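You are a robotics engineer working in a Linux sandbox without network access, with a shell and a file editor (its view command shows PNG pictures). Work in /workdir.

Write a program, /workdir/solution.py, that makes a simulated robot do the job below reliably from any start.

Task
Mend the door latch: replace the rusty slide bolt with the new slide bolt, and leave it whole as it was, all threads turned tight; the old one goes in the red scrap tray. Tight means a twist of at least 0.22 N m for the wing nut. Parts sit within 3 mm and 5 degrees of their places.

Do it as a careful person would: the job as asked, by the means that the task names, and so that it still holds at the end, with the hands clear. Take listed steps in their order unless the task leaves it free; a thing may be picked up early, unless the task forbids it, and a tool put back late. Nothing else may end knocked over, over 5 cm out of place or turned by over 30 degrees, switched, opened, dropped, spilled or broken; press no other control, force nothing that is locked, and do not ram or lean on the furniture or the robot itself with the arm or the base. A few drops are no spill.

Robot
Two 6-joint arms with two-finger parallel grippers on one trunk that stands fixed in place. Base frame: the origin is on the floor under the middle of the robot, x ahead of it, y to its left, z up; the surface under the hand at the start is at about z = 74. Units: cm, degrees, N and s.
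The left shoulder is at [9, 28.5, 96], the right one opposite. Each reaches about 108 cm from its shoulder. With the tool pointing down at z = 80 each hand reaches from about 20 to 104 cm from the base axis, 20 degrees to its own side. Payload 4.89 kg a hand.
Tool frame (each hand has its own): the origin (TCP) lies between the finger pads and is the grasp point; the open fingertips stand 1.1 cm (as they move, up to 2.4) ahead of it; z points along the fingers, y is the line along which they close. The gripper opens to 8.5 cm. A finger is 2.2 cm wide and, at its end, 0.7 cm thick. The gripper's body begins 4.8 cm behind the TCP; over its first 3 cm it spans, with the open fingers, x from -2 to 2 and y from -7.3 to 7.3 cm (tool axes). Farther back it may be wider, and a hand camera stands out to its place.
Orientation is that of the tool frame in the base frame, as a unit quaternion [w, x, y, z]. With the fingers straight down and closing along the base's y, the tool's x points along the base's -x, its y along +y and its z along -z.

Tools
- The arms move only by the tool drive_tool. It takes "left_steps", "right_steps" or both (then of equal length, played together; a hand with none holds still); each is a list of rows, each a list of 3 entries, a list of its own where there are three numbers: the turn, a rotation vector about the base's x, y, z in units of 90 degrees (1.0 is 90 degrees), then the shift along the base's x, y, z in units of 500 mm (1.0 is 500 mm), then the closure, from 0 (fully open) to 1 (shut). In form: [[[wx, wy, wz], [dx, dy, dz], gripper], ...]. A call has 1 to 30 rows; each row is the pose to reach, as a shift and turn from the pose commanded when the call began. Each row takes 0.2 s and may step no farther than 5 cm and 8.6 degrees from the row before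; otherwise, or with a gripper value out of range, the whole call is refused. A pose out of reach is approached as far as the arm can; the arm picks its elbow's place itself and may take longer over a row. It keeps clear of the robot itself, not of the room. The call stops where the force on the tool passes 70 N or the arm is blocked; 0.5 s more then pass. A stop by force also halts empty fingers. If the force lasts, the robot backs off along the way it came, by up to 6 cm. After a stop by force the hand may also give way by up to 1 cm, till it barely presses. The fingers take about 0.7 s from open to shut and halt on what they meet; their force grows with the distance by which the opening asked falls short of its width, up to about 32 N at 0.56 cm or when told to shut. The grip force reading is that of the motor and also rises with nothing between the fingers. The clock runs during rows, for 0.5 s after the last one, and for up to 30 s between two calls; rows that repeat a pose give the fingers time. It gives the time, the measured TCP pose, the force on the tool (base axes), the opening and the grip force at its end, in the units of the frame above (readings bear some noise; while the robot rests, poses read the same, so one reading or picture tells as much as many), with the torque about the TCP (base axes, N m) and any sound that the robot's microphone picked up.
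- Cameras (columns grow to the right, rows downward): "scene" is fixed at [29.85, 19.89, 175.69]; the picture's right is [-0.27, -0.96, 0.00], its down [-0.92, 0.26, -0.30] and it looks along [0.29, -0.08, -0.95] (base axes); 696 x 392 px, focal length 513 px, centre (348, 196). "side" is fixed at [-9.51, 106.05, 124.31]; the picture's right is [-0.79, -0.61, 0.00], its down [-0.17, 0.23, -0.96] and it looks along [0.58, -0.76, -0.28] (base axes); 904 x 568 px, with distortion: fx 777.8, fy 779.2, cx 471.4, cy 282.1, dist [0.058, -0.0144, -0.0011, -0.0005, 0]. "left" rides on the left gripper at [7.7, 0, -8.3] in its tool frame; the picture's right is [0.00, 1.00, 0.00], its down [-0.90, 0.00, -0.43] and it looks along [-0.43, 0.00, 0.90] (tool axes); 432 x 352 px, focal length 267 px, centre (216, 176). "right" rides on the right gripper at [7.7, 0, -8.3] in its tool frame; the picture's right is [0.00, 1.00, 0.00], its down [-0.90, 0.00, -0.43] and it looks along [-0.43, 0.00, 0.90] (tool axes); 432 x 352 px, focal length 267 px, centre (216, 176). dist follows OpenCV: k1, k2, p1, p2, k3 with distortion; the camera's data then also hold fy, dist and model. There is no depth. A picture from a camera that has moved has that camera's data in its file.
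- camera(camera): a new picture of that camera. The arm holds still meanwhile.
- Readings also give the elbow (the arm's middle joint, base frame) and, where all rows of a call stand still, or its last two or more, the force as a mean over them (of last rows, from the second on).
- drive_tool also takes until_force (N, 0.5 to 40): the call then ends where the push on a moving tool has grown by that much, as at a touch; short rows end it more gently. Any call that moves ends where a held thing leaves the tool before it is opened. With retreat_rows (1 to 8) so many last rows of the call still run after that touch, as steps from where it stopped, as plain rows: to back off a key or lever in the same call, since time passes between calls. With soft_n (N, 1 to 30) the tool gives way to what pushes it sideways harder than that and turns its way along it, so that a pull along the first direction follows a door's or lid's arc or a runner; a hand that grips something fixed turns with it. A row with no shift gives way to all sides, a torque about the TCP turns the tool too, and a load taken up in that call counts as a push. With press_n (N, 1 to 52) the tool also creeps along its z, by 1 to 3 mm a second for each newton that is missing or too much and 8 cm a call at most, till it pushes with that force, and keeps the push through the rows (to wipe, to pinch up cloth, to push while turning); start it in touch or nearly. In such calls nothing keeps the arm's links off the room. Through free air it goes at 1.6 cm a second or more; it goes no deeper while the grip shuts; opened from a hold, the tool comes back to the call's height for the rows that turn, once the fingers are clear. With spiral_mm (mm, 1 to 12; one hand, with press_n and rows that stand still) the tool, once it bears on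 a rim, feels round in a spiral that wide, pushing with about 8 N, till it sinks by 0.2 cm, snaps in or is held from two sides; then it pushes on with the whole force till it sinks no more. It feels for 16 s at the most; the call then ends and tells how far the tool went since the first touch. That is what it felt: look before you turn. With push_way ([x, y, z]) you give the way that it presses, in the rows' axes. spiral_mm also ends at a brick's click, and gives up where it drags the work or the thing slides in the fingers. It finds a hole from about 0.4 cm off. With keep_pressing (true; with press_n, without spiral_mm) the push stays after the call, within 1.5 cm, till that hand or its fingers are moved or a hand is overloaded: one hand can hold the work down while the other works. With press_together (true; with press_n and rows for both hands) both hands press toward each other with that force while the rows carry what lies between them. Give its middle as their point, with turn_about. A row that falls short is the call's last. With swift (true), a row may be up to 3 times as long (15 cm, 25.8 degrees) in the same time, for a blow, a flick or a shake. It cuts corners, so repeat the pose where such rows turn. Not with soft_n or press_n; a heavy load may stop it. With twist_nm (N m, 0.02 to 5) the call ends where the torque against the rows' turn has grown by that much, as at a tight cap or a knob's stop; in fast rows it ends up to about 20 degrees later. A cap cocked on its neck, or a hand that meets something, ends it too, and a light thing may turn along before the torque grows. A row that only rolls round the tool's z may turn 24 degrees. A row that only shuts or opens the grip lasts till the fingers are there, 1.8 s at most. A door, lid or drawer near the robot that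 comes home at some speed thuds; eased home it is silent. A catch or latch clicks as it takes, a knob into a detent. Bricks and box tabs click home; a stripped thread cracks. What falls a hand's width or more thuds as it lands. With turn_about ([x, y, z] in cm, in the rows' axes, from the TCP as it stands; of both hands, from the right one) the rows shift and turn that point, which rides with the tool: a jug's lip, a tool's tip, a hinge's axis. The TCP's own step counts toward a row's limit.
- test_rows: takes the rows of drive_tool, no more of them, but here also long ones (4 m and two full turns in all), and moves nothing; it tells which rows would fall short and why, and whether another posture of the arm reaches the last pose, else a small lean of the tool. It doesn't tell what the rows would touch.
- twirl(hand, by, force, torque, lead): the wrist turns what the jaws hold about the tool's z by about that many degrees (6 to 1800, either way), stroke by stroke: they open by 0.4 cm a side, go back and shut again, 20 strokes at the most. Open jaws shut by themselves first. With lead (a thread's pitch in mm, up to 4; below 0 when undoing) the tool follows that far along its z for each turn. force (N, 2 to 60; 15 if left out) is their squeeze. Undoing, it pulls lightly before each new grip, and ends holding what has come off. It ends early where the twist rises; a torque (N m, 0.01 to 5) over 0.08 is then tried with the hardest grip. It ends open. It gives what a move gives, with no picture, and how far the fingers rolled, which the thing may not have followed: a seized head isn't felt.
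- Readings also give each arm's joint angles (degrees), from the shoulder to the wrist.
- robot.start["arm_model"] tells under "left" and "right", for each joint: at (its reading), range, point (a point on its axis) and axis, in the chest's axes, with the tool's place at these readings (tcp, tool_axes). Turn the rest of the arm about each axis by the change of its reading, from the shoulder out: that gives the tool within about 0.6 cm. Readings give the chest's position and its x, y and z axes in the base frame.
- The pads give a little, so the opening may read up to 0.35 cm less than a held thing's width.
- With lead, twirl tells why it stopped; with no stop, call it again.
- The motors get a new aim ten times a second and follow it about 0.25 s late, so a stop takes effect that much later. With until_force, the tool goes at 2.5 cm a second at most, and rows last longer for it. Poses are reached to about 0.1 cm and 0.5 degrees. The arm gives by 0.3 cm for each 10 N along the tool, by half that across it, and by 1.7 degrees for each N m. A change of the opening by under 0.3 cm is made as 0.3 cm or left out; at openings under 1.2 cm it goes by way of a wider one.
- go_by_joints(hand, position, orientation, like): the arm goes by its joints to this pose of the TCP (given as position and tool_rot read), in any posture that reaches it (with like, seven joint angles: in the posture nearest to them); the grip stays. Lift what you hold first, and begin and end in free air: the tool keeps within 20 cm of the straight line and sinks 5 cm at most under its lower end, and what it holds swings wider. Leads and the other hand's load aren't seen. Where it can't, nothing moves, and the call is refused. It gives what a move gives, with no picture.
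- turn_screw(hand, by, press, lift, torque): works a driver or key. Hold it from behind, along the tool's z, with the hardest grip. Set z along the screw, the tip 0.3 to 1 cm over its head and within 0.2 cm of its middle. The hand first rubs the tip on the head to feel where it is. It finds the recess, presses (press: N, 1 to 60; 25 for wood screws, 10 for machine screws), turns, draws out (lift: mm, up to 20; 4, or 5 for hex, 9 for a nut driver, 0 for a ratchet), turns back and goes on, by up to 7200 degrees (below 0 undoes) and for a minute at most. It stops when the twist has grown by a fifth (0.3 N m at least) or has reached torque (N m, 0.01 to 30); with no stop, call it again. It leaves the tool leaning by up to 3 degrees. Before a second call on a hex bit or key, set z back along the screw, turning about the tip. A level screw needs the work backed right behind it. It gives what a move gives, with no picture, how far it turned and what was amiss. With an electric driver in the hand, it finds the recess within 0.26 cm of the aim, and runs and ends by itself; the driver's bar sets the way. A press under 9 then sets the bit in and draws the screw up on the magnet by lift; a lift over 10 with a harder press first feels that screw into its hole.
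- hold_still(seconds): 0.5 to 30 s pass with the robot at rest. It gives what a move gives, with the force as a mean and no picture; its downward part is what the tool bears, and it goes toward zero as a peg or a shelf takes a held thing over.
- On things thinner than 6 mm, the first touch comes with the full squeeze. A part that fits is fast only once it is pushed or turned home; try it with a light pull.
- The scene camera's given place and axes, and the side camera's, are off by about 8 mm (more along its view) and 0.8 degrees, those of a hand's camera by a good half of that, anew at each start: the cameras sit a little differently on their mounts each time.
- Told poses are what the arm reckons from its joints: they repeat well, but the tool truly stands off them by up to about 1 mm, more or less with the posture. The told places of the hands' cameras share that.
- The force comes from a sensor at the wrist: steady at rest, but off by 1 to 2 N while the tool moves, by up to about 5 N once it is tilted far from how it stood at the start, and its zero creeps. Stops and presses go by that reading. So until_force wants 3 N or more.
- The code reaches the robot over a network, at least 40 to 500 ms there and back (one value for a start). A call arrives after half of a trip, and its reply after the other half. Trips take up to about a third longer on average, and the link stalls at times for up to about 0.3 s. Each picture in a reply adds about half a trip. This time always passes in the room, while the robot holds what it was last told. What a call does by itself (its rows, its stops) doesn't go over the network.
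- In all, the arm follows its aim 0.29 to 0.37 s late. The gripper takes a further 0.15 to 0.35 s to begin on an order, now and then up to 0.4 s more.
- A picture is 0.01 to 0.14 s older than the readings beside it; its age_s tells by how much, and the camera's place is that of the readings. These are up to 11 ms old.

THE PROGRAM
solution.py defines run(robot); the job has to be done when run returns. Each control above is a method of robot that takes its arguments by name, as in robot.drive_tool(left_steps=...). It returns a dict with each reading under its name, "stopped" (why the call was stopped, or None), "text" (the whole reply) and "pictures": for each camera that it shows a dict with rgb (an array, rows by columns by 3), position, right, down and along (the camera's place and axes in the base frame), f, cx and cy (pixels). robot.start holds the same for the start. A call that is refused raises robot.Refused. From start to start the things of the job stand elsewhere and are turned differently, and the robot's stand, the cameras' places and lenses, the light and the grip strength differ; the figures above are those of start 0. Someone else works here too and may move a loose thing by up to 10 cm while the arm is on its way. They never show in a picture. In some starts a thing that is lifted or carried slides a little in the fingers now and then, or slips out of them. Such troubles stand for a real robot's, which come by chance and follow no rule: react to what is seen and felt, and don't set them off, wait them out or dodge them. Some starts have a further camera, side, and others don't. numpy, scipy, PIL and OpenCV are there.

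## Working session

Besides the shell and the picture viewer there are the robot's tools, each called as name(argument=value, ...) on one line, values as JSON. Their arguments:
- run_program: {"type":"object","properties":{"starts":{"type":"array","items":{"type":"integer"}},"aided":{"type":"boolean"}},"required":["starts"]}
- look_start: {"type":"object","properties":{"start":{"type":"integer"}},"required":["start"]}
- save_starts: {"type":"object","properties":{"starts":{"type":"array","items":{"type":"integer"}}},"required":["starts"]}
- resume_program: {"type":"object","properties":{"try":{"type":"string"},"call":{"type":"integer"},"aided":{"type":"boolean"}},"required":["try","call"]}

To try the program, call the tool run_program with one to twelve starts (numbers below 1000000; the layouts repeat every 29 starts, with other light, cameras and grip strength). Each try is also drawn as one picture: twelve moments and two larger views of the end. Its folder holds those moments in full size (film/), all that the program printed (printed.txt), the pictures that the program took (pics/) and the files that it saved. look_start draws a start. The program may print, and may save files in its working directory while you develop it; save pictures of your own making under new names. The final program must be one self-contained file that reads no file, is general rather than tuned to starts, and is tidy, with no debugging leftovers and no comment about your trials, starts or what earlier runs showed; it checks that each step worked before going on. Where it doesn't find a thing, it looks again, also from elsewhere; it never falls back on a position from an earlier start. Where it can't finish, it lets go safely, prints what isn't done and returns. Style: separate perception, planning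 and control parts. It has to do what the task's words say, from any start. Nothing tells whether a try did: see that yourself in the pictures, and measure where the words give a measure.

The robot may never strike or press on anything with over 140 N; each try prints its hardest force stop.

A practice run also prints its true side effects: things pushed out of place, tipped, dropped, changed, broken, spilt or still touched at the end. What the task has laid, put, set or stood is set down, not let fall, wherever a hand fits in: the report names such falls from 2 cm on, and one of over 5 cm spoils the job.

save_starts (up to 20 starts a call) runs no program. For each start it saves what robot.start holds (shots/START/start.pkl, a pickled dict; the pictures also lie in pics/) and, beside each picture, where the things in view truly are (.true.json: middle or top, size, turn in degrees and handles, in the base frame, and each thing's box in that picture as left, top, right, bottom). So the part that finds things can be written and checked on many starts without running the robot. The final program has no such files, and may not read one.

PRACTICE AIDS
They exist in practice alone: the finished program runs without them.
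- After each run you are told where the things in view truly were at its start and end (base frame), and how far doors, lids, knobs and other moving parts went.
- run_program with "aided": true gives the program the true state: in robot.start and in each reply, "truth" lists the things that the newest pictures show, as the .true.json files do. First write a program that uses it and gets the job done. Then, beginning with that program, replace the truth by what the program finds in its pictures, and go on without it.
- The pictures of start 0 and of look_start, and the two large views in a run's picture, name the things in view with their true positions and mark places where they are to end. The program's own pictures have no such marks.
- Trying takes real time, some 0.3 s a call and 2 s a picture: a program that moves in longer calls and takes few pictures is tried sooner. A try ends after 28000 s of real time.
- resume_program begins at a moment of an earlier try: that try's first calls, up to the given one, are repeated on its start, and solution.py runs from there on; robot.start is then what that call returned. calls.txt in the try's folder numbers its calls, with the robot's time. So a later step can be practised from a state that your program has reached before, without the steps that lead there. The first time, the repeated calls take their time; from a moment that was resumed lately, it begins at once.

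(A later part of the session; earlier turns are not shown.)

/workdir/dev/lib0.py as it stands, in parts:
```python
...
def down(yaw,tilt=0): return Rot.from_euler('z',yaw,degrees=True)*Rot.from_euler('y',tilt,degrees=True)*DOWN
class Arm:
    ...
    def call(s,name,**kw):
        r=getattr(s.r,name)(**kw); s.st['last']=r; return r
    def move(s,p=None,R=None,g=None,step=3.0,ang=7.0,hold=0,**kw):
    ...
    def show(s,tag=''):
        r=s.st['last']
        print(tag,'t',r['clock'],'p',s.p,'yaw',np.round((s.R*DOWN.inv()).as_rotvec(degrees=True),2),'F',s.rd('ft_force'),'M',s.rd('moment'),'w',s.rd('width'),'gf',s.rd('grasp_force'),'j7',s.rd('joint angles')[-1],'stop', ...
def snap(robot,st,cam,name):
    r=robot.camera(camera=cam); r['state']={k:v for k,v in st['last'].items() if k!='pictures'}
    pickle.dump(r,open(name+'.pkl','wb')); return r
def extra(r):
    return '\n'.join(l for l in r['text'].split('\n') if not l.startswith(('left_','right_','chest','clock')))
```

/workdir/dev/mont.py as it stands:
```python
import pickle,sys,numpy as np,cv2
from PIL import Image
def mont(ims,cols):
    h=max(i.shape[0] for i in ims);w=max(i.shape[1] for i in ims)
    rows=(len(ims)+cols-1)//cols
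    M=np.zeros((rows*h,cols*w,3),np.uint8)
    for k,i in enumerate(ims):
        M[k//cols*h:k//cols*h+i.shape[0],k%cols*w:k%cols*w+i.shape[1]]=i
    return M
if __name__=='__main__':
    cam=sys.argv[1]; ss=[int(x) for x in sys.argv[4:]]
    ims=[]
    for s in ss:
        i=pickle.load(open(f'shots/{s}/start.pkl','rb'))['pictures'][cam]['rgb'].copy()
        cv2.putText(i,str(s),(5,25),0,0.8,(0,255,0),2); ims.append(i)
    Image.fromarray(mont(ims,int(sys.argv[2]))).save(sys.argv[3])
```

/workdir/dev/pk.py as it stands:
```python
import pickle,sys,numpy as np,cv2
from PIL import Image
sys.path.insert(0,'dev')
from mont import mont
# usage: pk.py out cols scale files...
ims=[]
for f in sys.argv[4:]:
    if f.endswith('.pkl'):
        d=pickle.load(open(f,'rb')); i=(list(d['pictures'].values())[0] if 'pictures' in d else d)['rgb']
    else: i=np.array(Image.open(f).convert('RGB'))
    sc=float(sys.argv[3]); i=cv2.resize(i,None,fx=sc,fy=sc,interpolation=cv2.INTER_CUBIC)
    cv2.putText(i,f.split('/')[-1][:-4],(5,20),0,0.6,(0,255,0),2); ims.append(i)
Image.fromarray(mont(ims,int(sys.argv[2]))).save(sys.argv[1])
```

View /workdir/v/a.png

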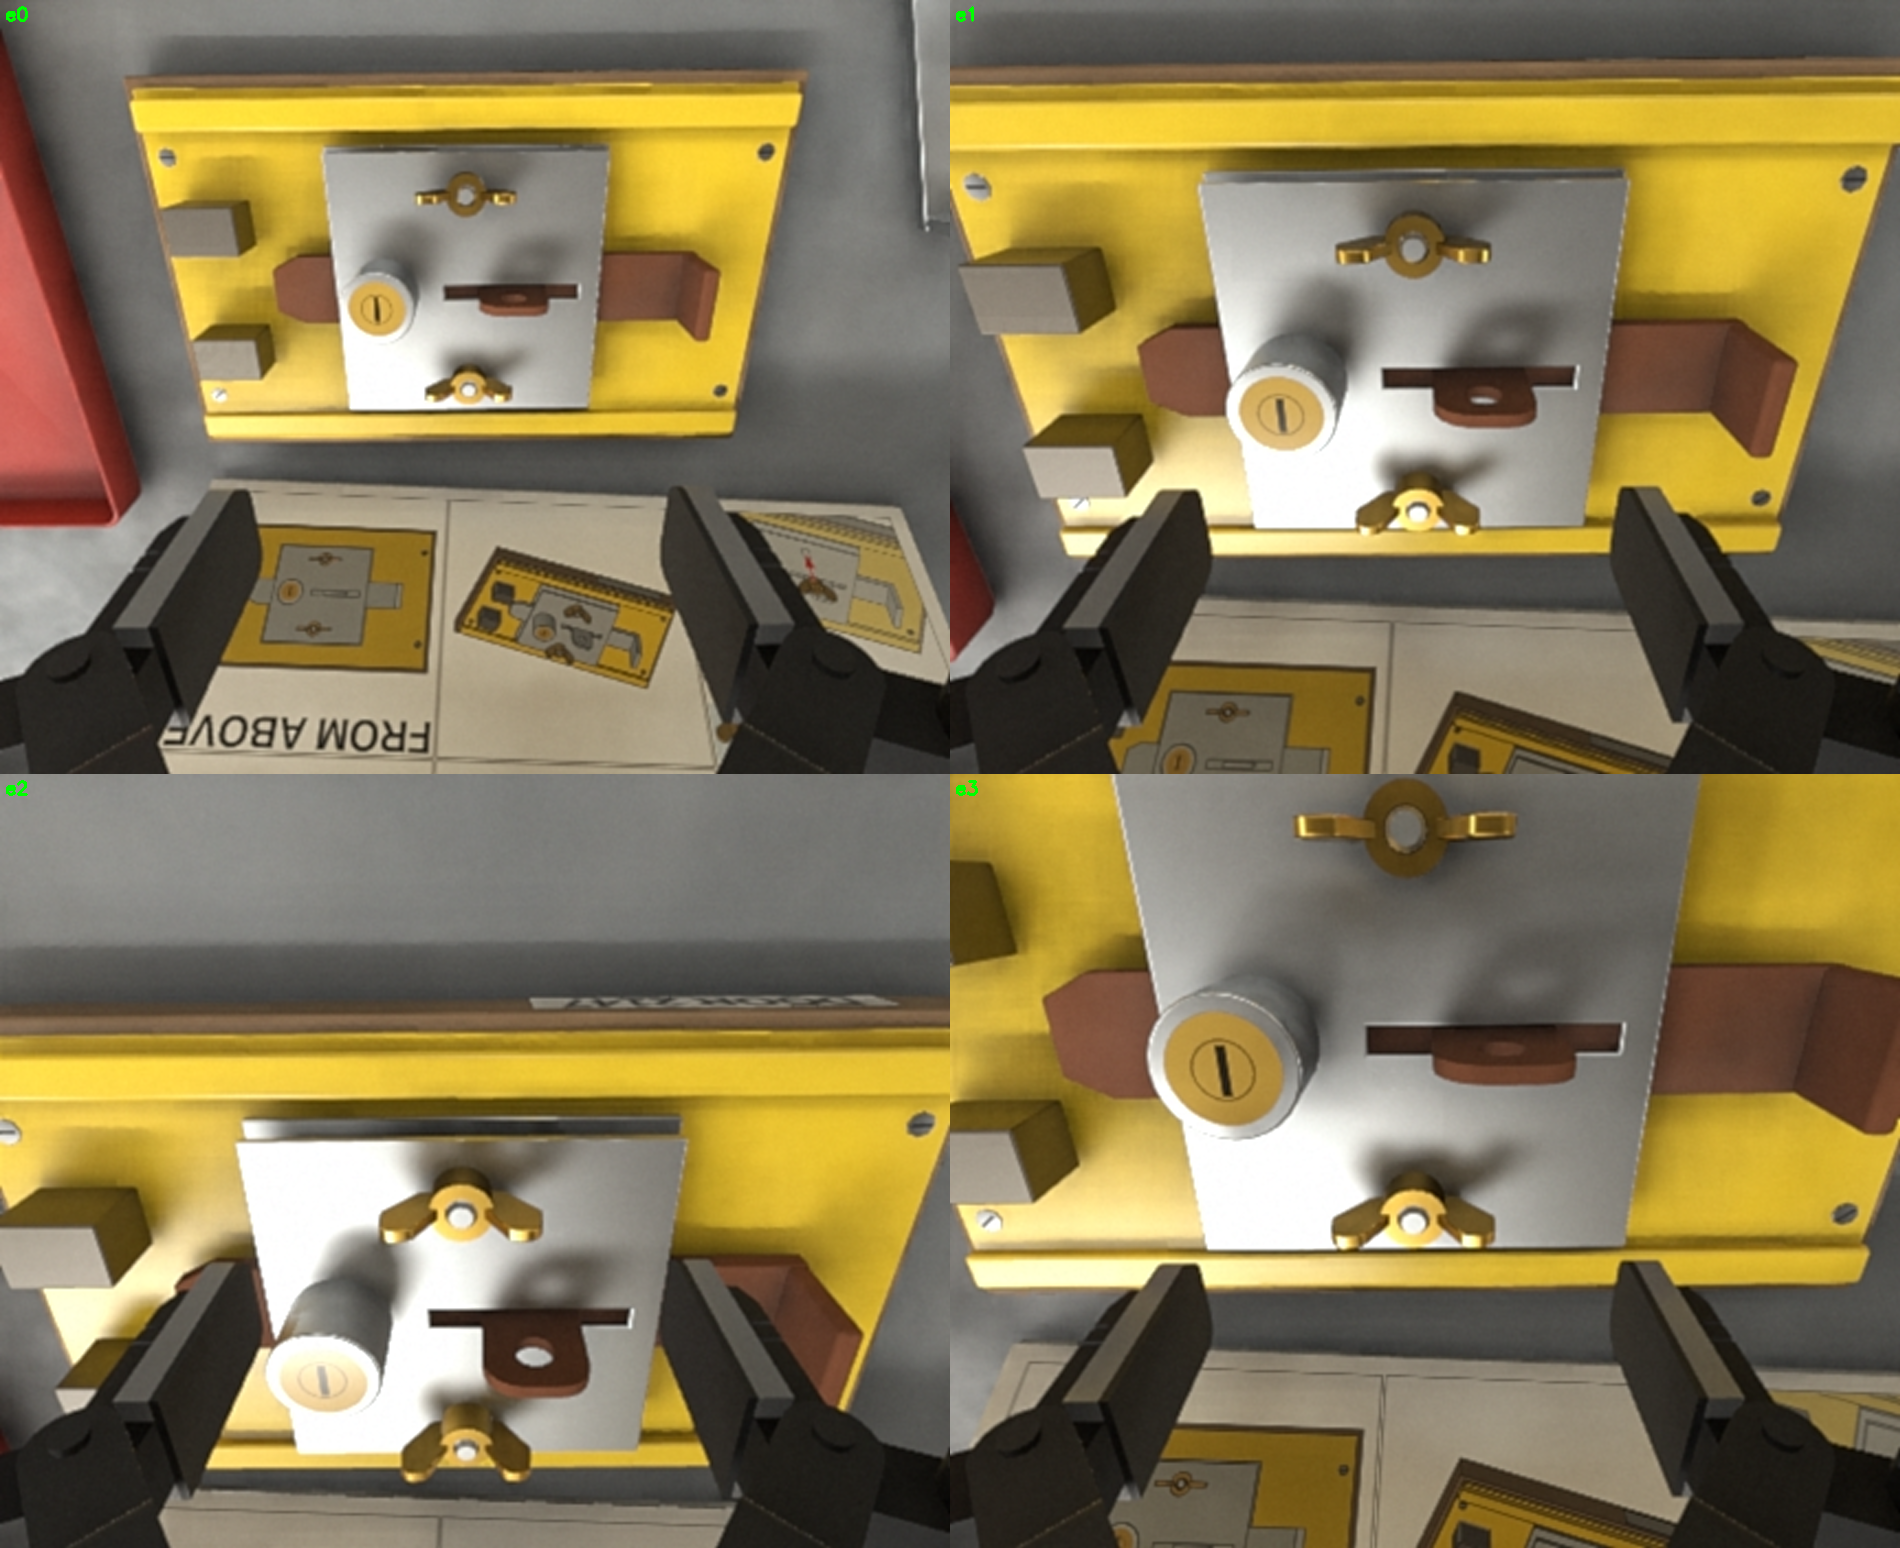

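View /workdir/v/b.png

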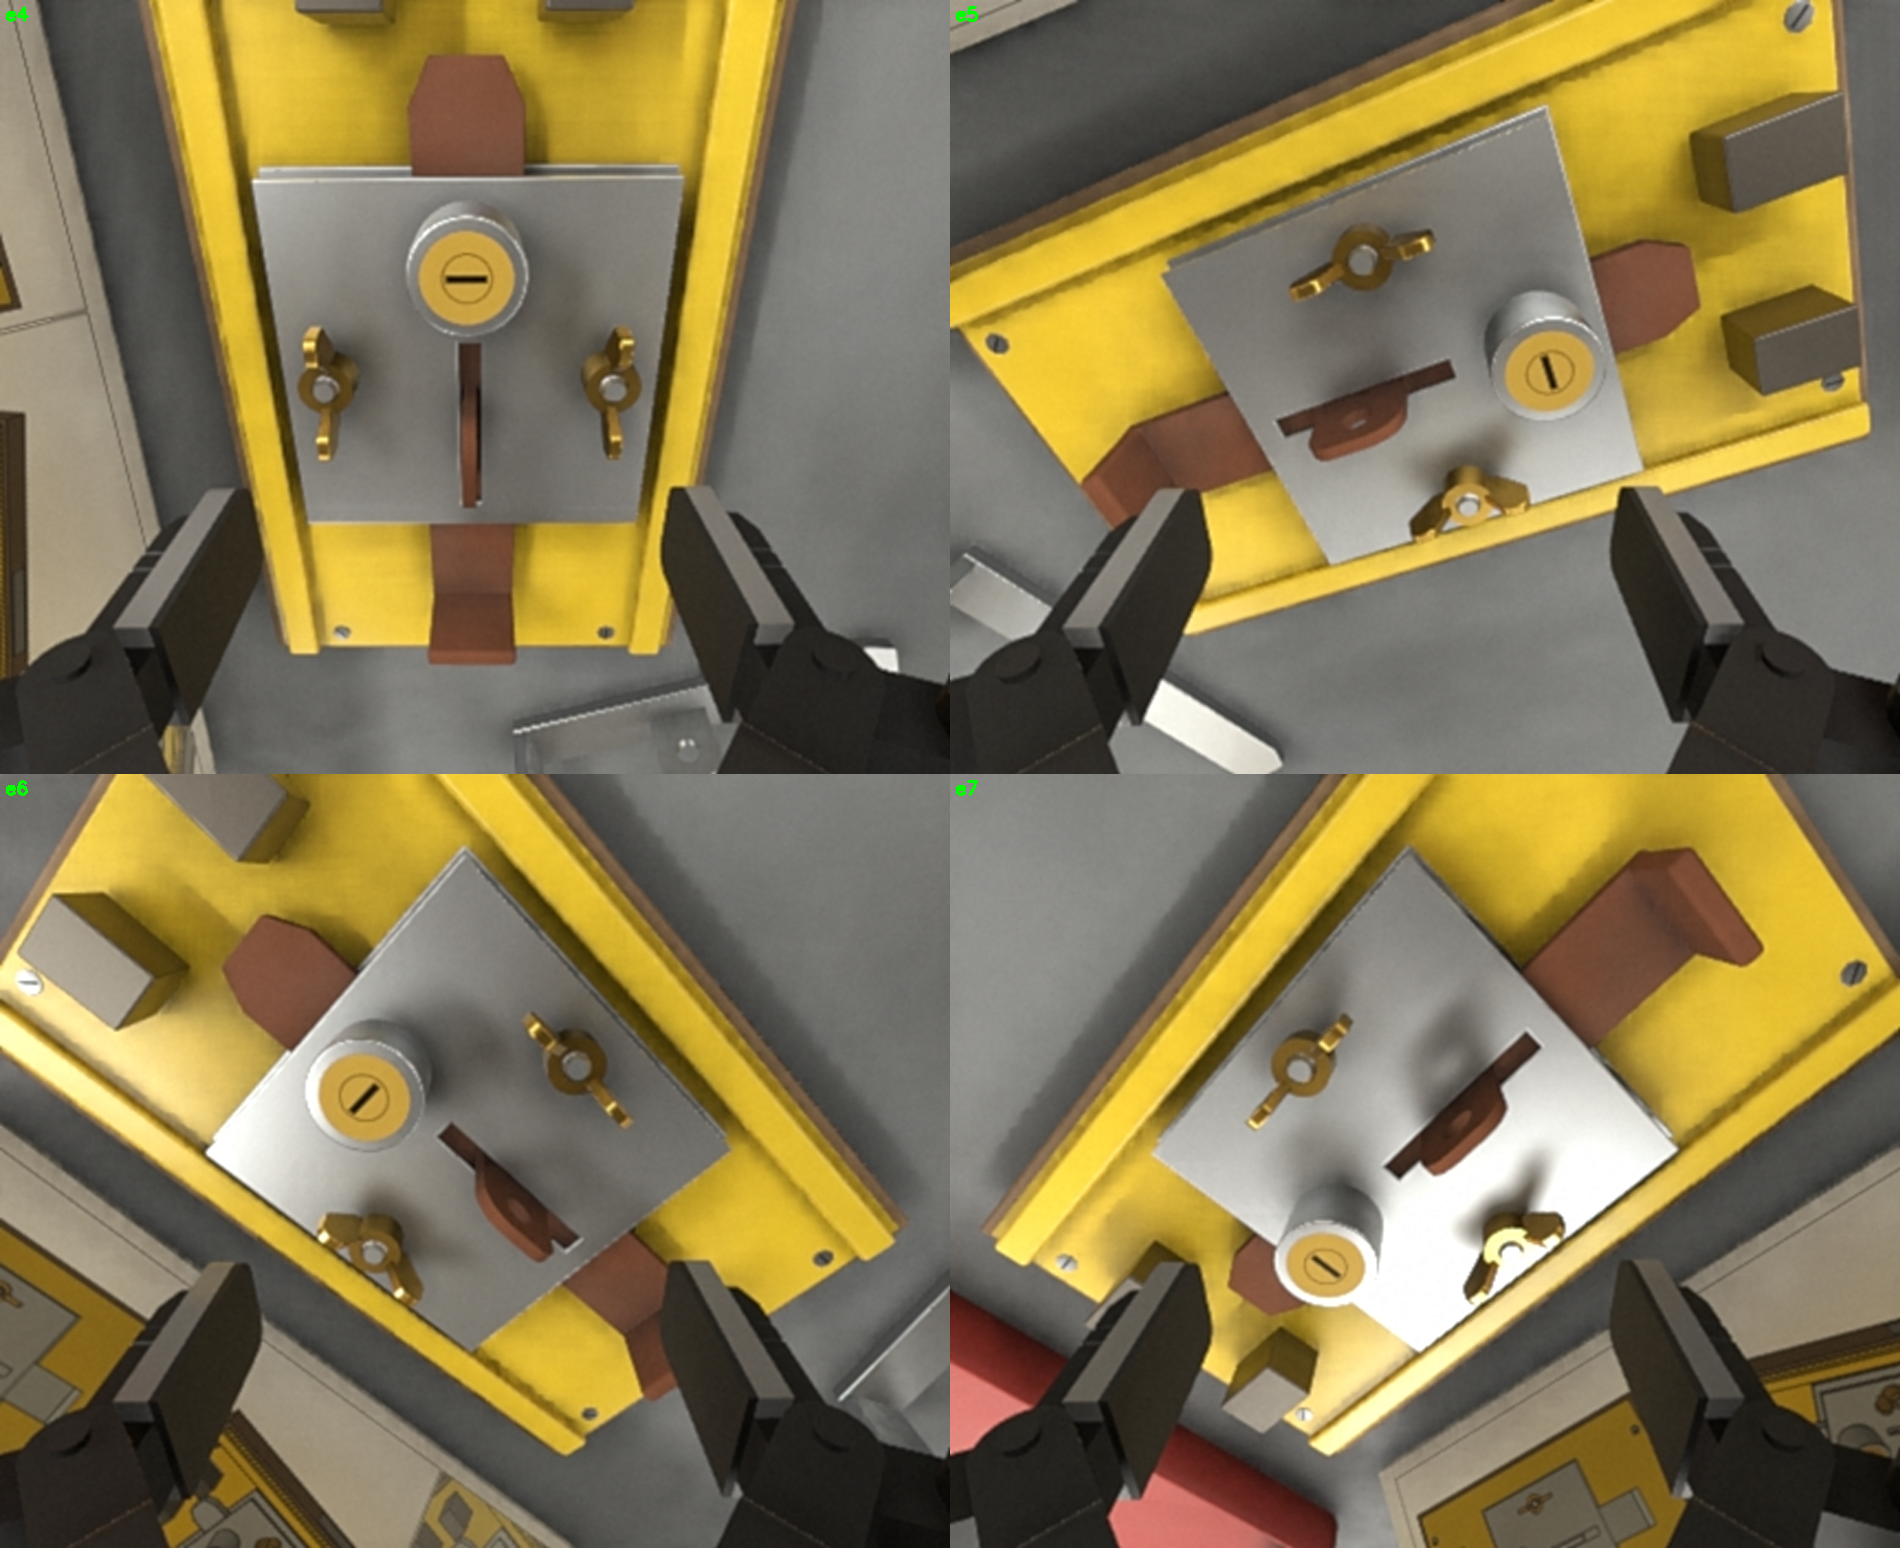

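View /workdir/v/c.png

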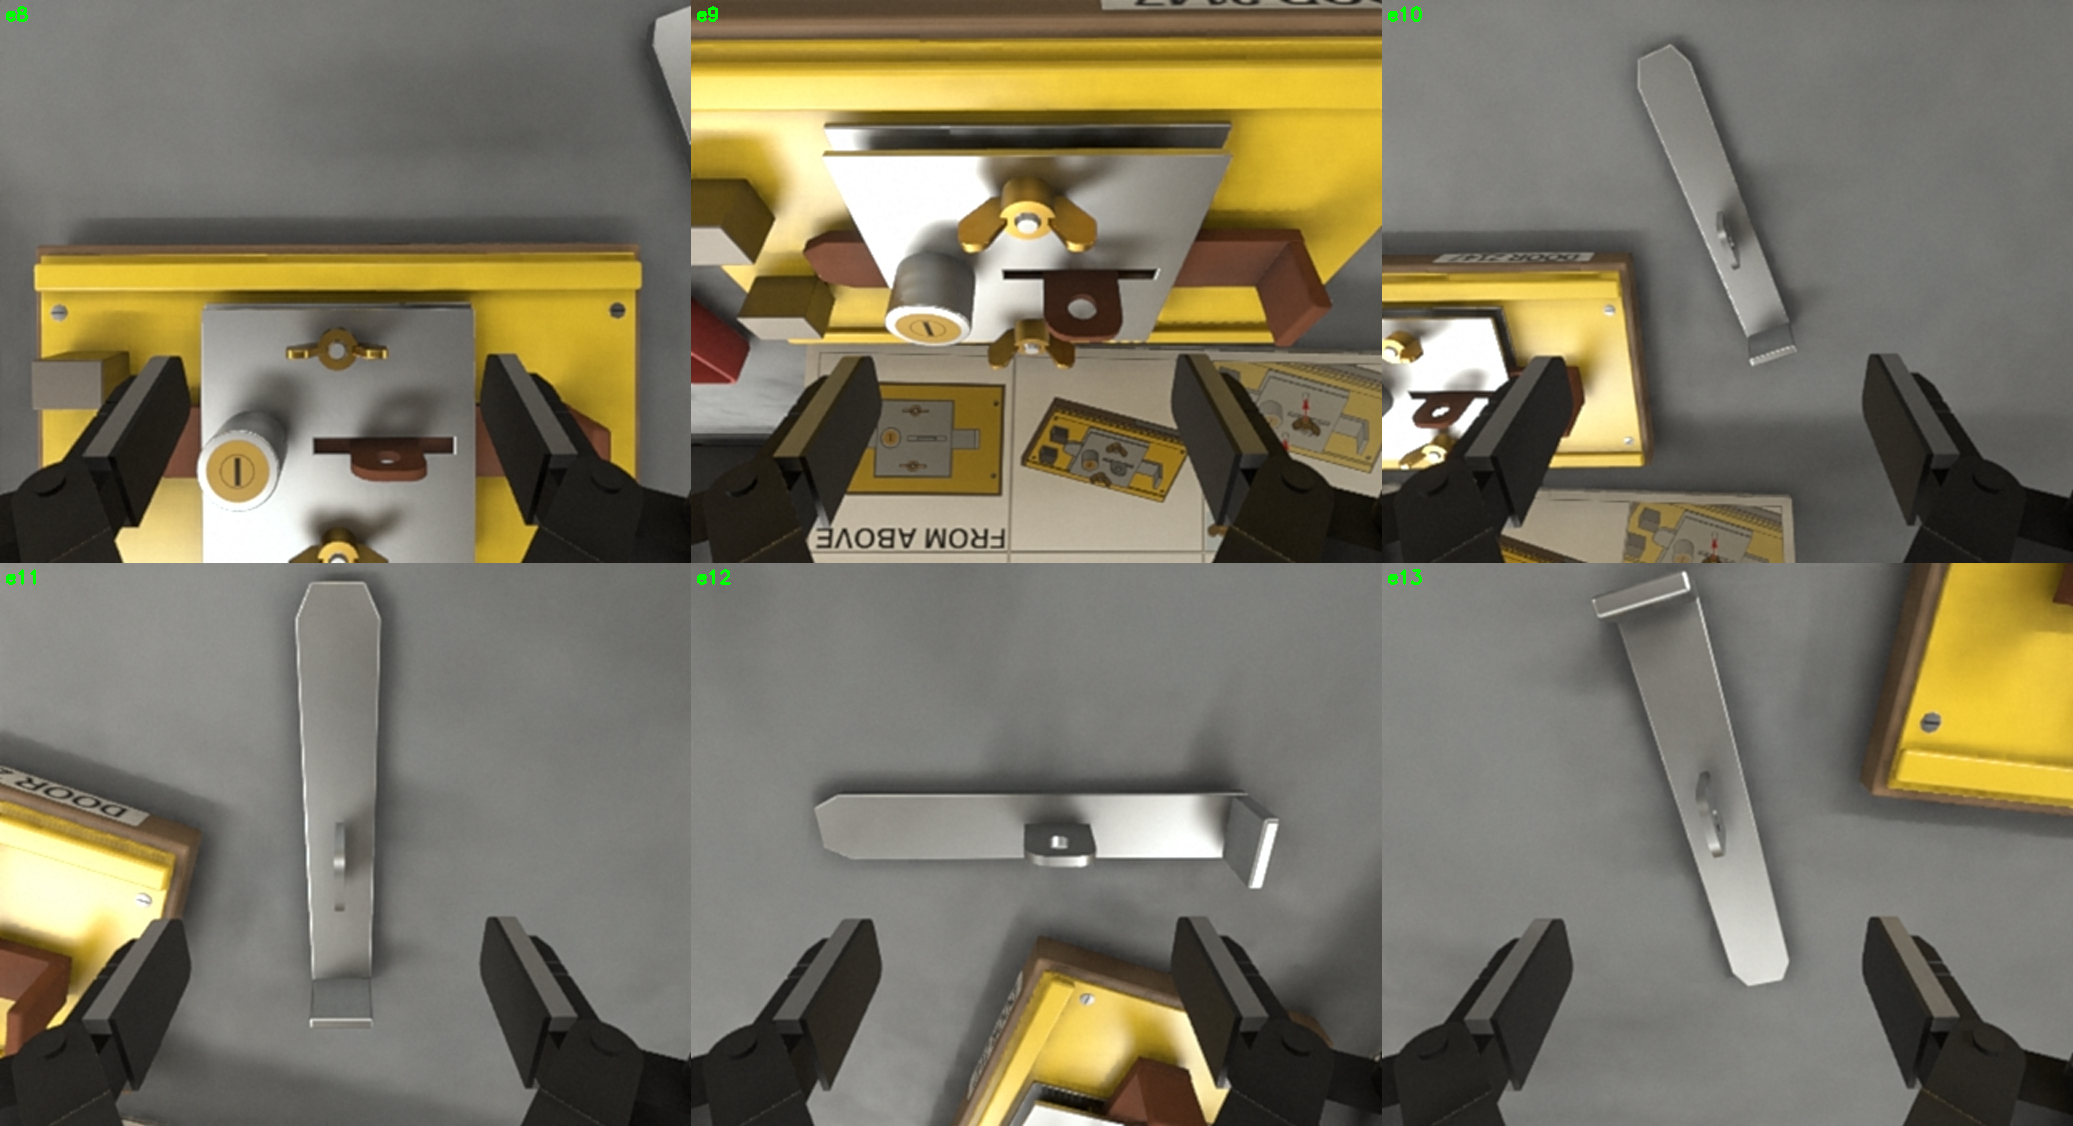

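```bash
cd /workdir; cat dev/lib0.py > solution.py; cat >> solution.py <<'E'
def run(robot):
    st={'last':robot.start}
    T={t['name']:t for t in robot.start['truth']}
    L=Arm(robot,'left',st);Rr=Arm(robot,'right',st)
    c=np.array(T['latch cover']['centre'])
    L.move([50,10,85],down(0))
    for w in (8.5,4.2,3.0,1.7,0.4):
        L.move([50,10,78],down(0),g=1-w/8.52,hold=5); L.show('w%.1f'%w)
        snap(robot,st,'left','w%d'%(w*10))
        L.move([50,10,74.5],down(0),step=0.3,until_force=4); L.show(' touch'); print(extra(st['last']))
        L.move([50,10,78],down(0))
    L.move([c[0]-4.4,c[1],86],down(0),g=1-5.4/8.52)
    L.move([c[0]-4.4,c[1],80.6],down(0),step=1); L.show()
    snap(robot,st,'left','n0')
    r=L.call('twirl',hand='left',by=-360,lead=-1.25,force=20); L.show('twirl'); print(extra(r))
    snap(robot,st,'left','n1'); print([t for t in snap(robot,st,'left','n1')['truth'] if t['name']=='wing nut'])
E
```

```text
(no output)
```

run_program(starts=[0], aided=true)

```text
start 0: the program ran to its end; ended at 76 s after 27 calls; force stops 0; side effects: none; picture: runs/005_start0/film.png
truly, at the start (base frame, cm): new slide bolt middle [57.8, 30.5, 76.0], turned -159.0 degrees; latch cover middle [69.5, 10.0, 78.7], turned -90.0 degrees; wing nut middle [65.1, 10.0, 78.8], turned -90.0 degrees; wing nut middle [73.9, 10.0, 78.8], turned -90.0 degrees; rusty slide bolt middle [69.5, 10.8, 78.6], turned -90.0 degrees; red scrap tray top [70.5, -17.5, 74.4], turned -90.0 degrees; red scrap tray middle [70.5, -17.5, 75.5], turned -90.0 degrees
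truly, at the end (base frame, cm): new slide bolt middle [57.8, 30.5, 76.0], turned -159.0 degrees; latch cover middle [69.5, 10.0, 78.8], turned -90.0 degrees; wing nut middle [65.1, 10.0, 78.9], turned -90.0 degrees; wing nut middle [73.9, 10.0, 78.8], turned -90.0 degrees; rusty slide bolt middle [69.6, 10.5, 78.6], turned -90.0 degrees; red scrap tray top [70.5, -17.5, 74.4], turned -90.0 degrees; leaflet middle [92.7, 14.8, 87.3], turned -93.0 degrees; red scrap tray middle [70.5, -17.5, 75.5], turned -90.0 degrees
r along as the tool got
w3.0 t 18.2 p [50.01  9.96 78.01] yaw [ 0.46 -0.11  0.  ] F [0.5, 0.3, 0.4] M [-0.05, 0.06, -0.03] w 3.04 gf 0.1 j7 22.0 stop None
 touch t 20.9 p [49.97  9.97 76.3 ] yaw [0.   0.11 0.  ] F [0.3, 0.0, 1.2] M [-0.01, 0.02, 0.0] w 3.04 gf 0.1 j7 21.8 stop stopped in row 8 (left hand): the force on the tool changed by as much as was asked; the commanded pose now lies on the row's line, as far along as the tool got
left joints allow a turn about the tool's z of: [190.0, -150.0]
stopped in row 8 (left hand): the force on the tool changed by as much as was asked; the commanded pose now lies on the row's line, as far along as the tool got
w1.7 t 23.9 p [50.06 10.04 77.99] yaw [-0.11  0.11  0.  ] F [0.3, 0.2, 0.4] M [-0.06, 0.03, -0.03] w 1.77 gf 0.0 j7 21.7 stop None
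 touch t 26.6 p [50.04 10.04 76.36] yaw [0.   0.11 0.  ] F [0.5, -0.3, 1.2] M [0.02, 0.03, -0.02] w 1.72 gf 0.0 j7 21.7 stop stopped in row 8 (left hand): the force on the tool changed by as much as was asked; the commanded pose now lies on the row's line, as far along as the tool got
left joints allow a turn about the tool's z of: [190.0, -150.0]
stopped in row 8 (left hand): the force on the tool changed by as much as was asked; the commanded pose now lies on the row's line, as far along as the tool got
w0.4 t 29.6 p [50.04 10.05 77.93] yaw [-0.11  0.    0.11] F [0.4, 0.4, 0.1] M [-0.08, 0.05, -0.01] w 0.48 gf 0.0 j7 21.7 stop None
 touch t 32.2 p [49.95 10.01 76.36] yaw [0.   0.   0.11] F [0.8, -0.1, 0.7] M [0.0, 0.1, -0.02] w 0.0 gf 11.2 j7 21.8 stop stopped in row 8 (left hand): the force on the tool changed by as much as was asked; the commanded pose now lies on the row's line, as far along as the tool got
left joints allow a turn about the tool's z of: [190.0, -150.0]
stopped in row 8 (left hand): the force on the tool changed by as much as was asked; the commanded pose now lies on the row's line, as far along as the tool got
 t 37.3 p [65.12  9.94 80.63] yaw [-0.11  0.    0.  ] F [0.6, 0.1, 0.4] M [-0.02, 0.09, -0.01] w 5.44 gf 0.1 j7 17.0 stop None
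twirl t 75.7 p [65.07 10.01 80.88] yaw [ 0.11 -0.23 -0.11] F [0.6, 0.0, 0.4] M [-0.01, 0.08, -0.01] w 6.15 gf 0.1 j7 16.9 stop None
fingers rolled: -360.0
strokes: 4
[{'name': 'wing nut', 'centre': [65.1, 10.0, 78.9], 'size': [4.2, 1.7, 2.2], 'yaw': -90.0, 'tilt': 0, 'foot_top_z': [77.8, 80.0]}, {'name': 'wing nut', 'centre': [73.9, 10.0, 78.8], 'size': [4.2, 1.7, 2.2], 'yaw': -90.0, 'tilt': 0, 'foot_top_z': [77.7, 79.8]}]
```

```bash
cd /workdir; R=runs/005_start0; grep -v -e '^left joints' -e '^stopped' $R/printed.txt | cut -c1-150; cat $R/calls.txt | tr '\n' ';'; python3 dev/pk.py v/a.png 3 1.6 $R/w{85,42,30,17,4}.pkl $R/n0.pkl $R/n1.pkl
```

```text
w8.5 t 5.8 p [49.96  9.99 78.03] yaw [0. 0. 0.] F [0.5, -0.2, 0.2] M [0.01, 0.06, -0.01] w 8.52 gf 0.0 j7 21.8 stop None
 touch t 9.3 p [49.96  9.98 75.05] yaw [0.11 0.   0.  ] F [0.7, 0.2, 1.0] M [-0.02, 0.06, -0.02] w 8.52 gf 0.1 j7 21.8 stop stopped in row 12 (left ha
w4.2 t 12.4 p [50.02  9.96 78.09] yaw [-0.11  0.11  0.  ] F [0.6, -0.2, 0.4] M [0.01, 0.1, -0.02] w 4.23 gf 0.0 j7 21.8 stop None
 touch t 15.2 p [50.    9.96 76.16] yaw [0.   0.11 0.  ] F [0.4, 0.5, 1.7] M [-0.1, 0.06, -0.02] w 4.23 gf 0.0 j7 21.8 stop stopped in row 9 (left han
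w3.0 t 18.2 p [50.01  9.96 78.01] yaw [ 0.46 -0.11  0.  ] F [0.5, 0.3, 0.4] M [-0.05, 0.06, -0.03] w 3.04 gf 0.1 j7 22.0 stop None
 touch t 20.9 p [49.97  9.97 76.3 ] yaw [0.   0.11 0.  ] F [0.3, 0.0, 1.2] M [-0.01, 0.02, 0.0] w 3.04 gf 0.1 j7 21.8 stop stopped in row 8 (left hand
w1.7 t 23.9 p [50.06 10.04 77.99] yaw [-0.11  0.11  0.  ] F [0.3, 0.2, 0.4] M [-0.06, 0.03, -0.03] w 1.77 gf 0.0 j7 21.7 stop None
 touch t 26.6 p [50.04 10.04 76.36] yaw [0.   0.11 0.  ] F [0.5, -0.3, 1.2] M [0.02, 0.03, -0.02] w 1.72 gf 0.0 j7 21.7 stop stopped in row 8 (left ha
w0.4 t 29.6 p [50.04 10.05 77.93] yaw [-0.11  0.    0.11] F [0.4, 0.4, 0.1] M [-0.08, 0.05, -0.01] w 0.48 gf 0.0 j7 21.7 stop None
 touch t 32.2 p [49.95 10.01 76.36] yaw [0.   0.   0.11] F [0.8, -0.1, 0.7] M [0.0, 0.1, -0.02] w 0.0 gf 11.2 j7 21.8 stop stopped in row 8 (left hand
 t 37.3 p [65.12  9.94 80.63] yaw [-0.11  0.    0.  ] F [0.6, 0.1, 0.4] M [-0.02, 0.09, -0.01] w 5.44 gf 0.1 j7 17.0 stop None
twirl t 75.7 p [65.07 10.01 80.88] yaw [ 0.11 -0.23 -0.11] F [0.6, 0.0, 0.4] M [-0.01, 0.08, -0.01] w 6.15 gf 0.1 j7 16.9 stop None
fingers rolled: -360.0
strokes: 4
[{'name': 'wing nut', 'centre': [65.1, 10.0, 78.9], 'size': [4.2, 1.7, 2.2], 'yaw': -90.0, 'tilt': 0, 'foot_top_z': [77.8, 80.0]}, {'name': 'wing nut'
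1 3.4 s drive_tool;2 5.8 s drive_tool;3 6.0 s camera;4 9.3 s drive_tool;5 10.3 s drive_tool;6 12.4 s drive_tool;7 12.6 s camera;8 15.2 s drive_tool;9 16.2 s drive_tool;10 18.2 s drive_tool;11 18.4 s camera;12 20.9 s drive_tool;13 21.9 s drive_tool;14 23.9 s drive_tool;15 24.2 s camera;16 26.6 s drive_tool;17 27.6 s drive_tool;18 29.6 s drive_tool;19 29.8 s camera;20 32.2 s drive_tool;21 33.3 s drive_tool;22 35.3 s drive_tool;23 37.3 s drive_tool;24 37.6 s camera;25 75.7 s twirl;26 75.9 s camera;27 76.2 s camera;
```

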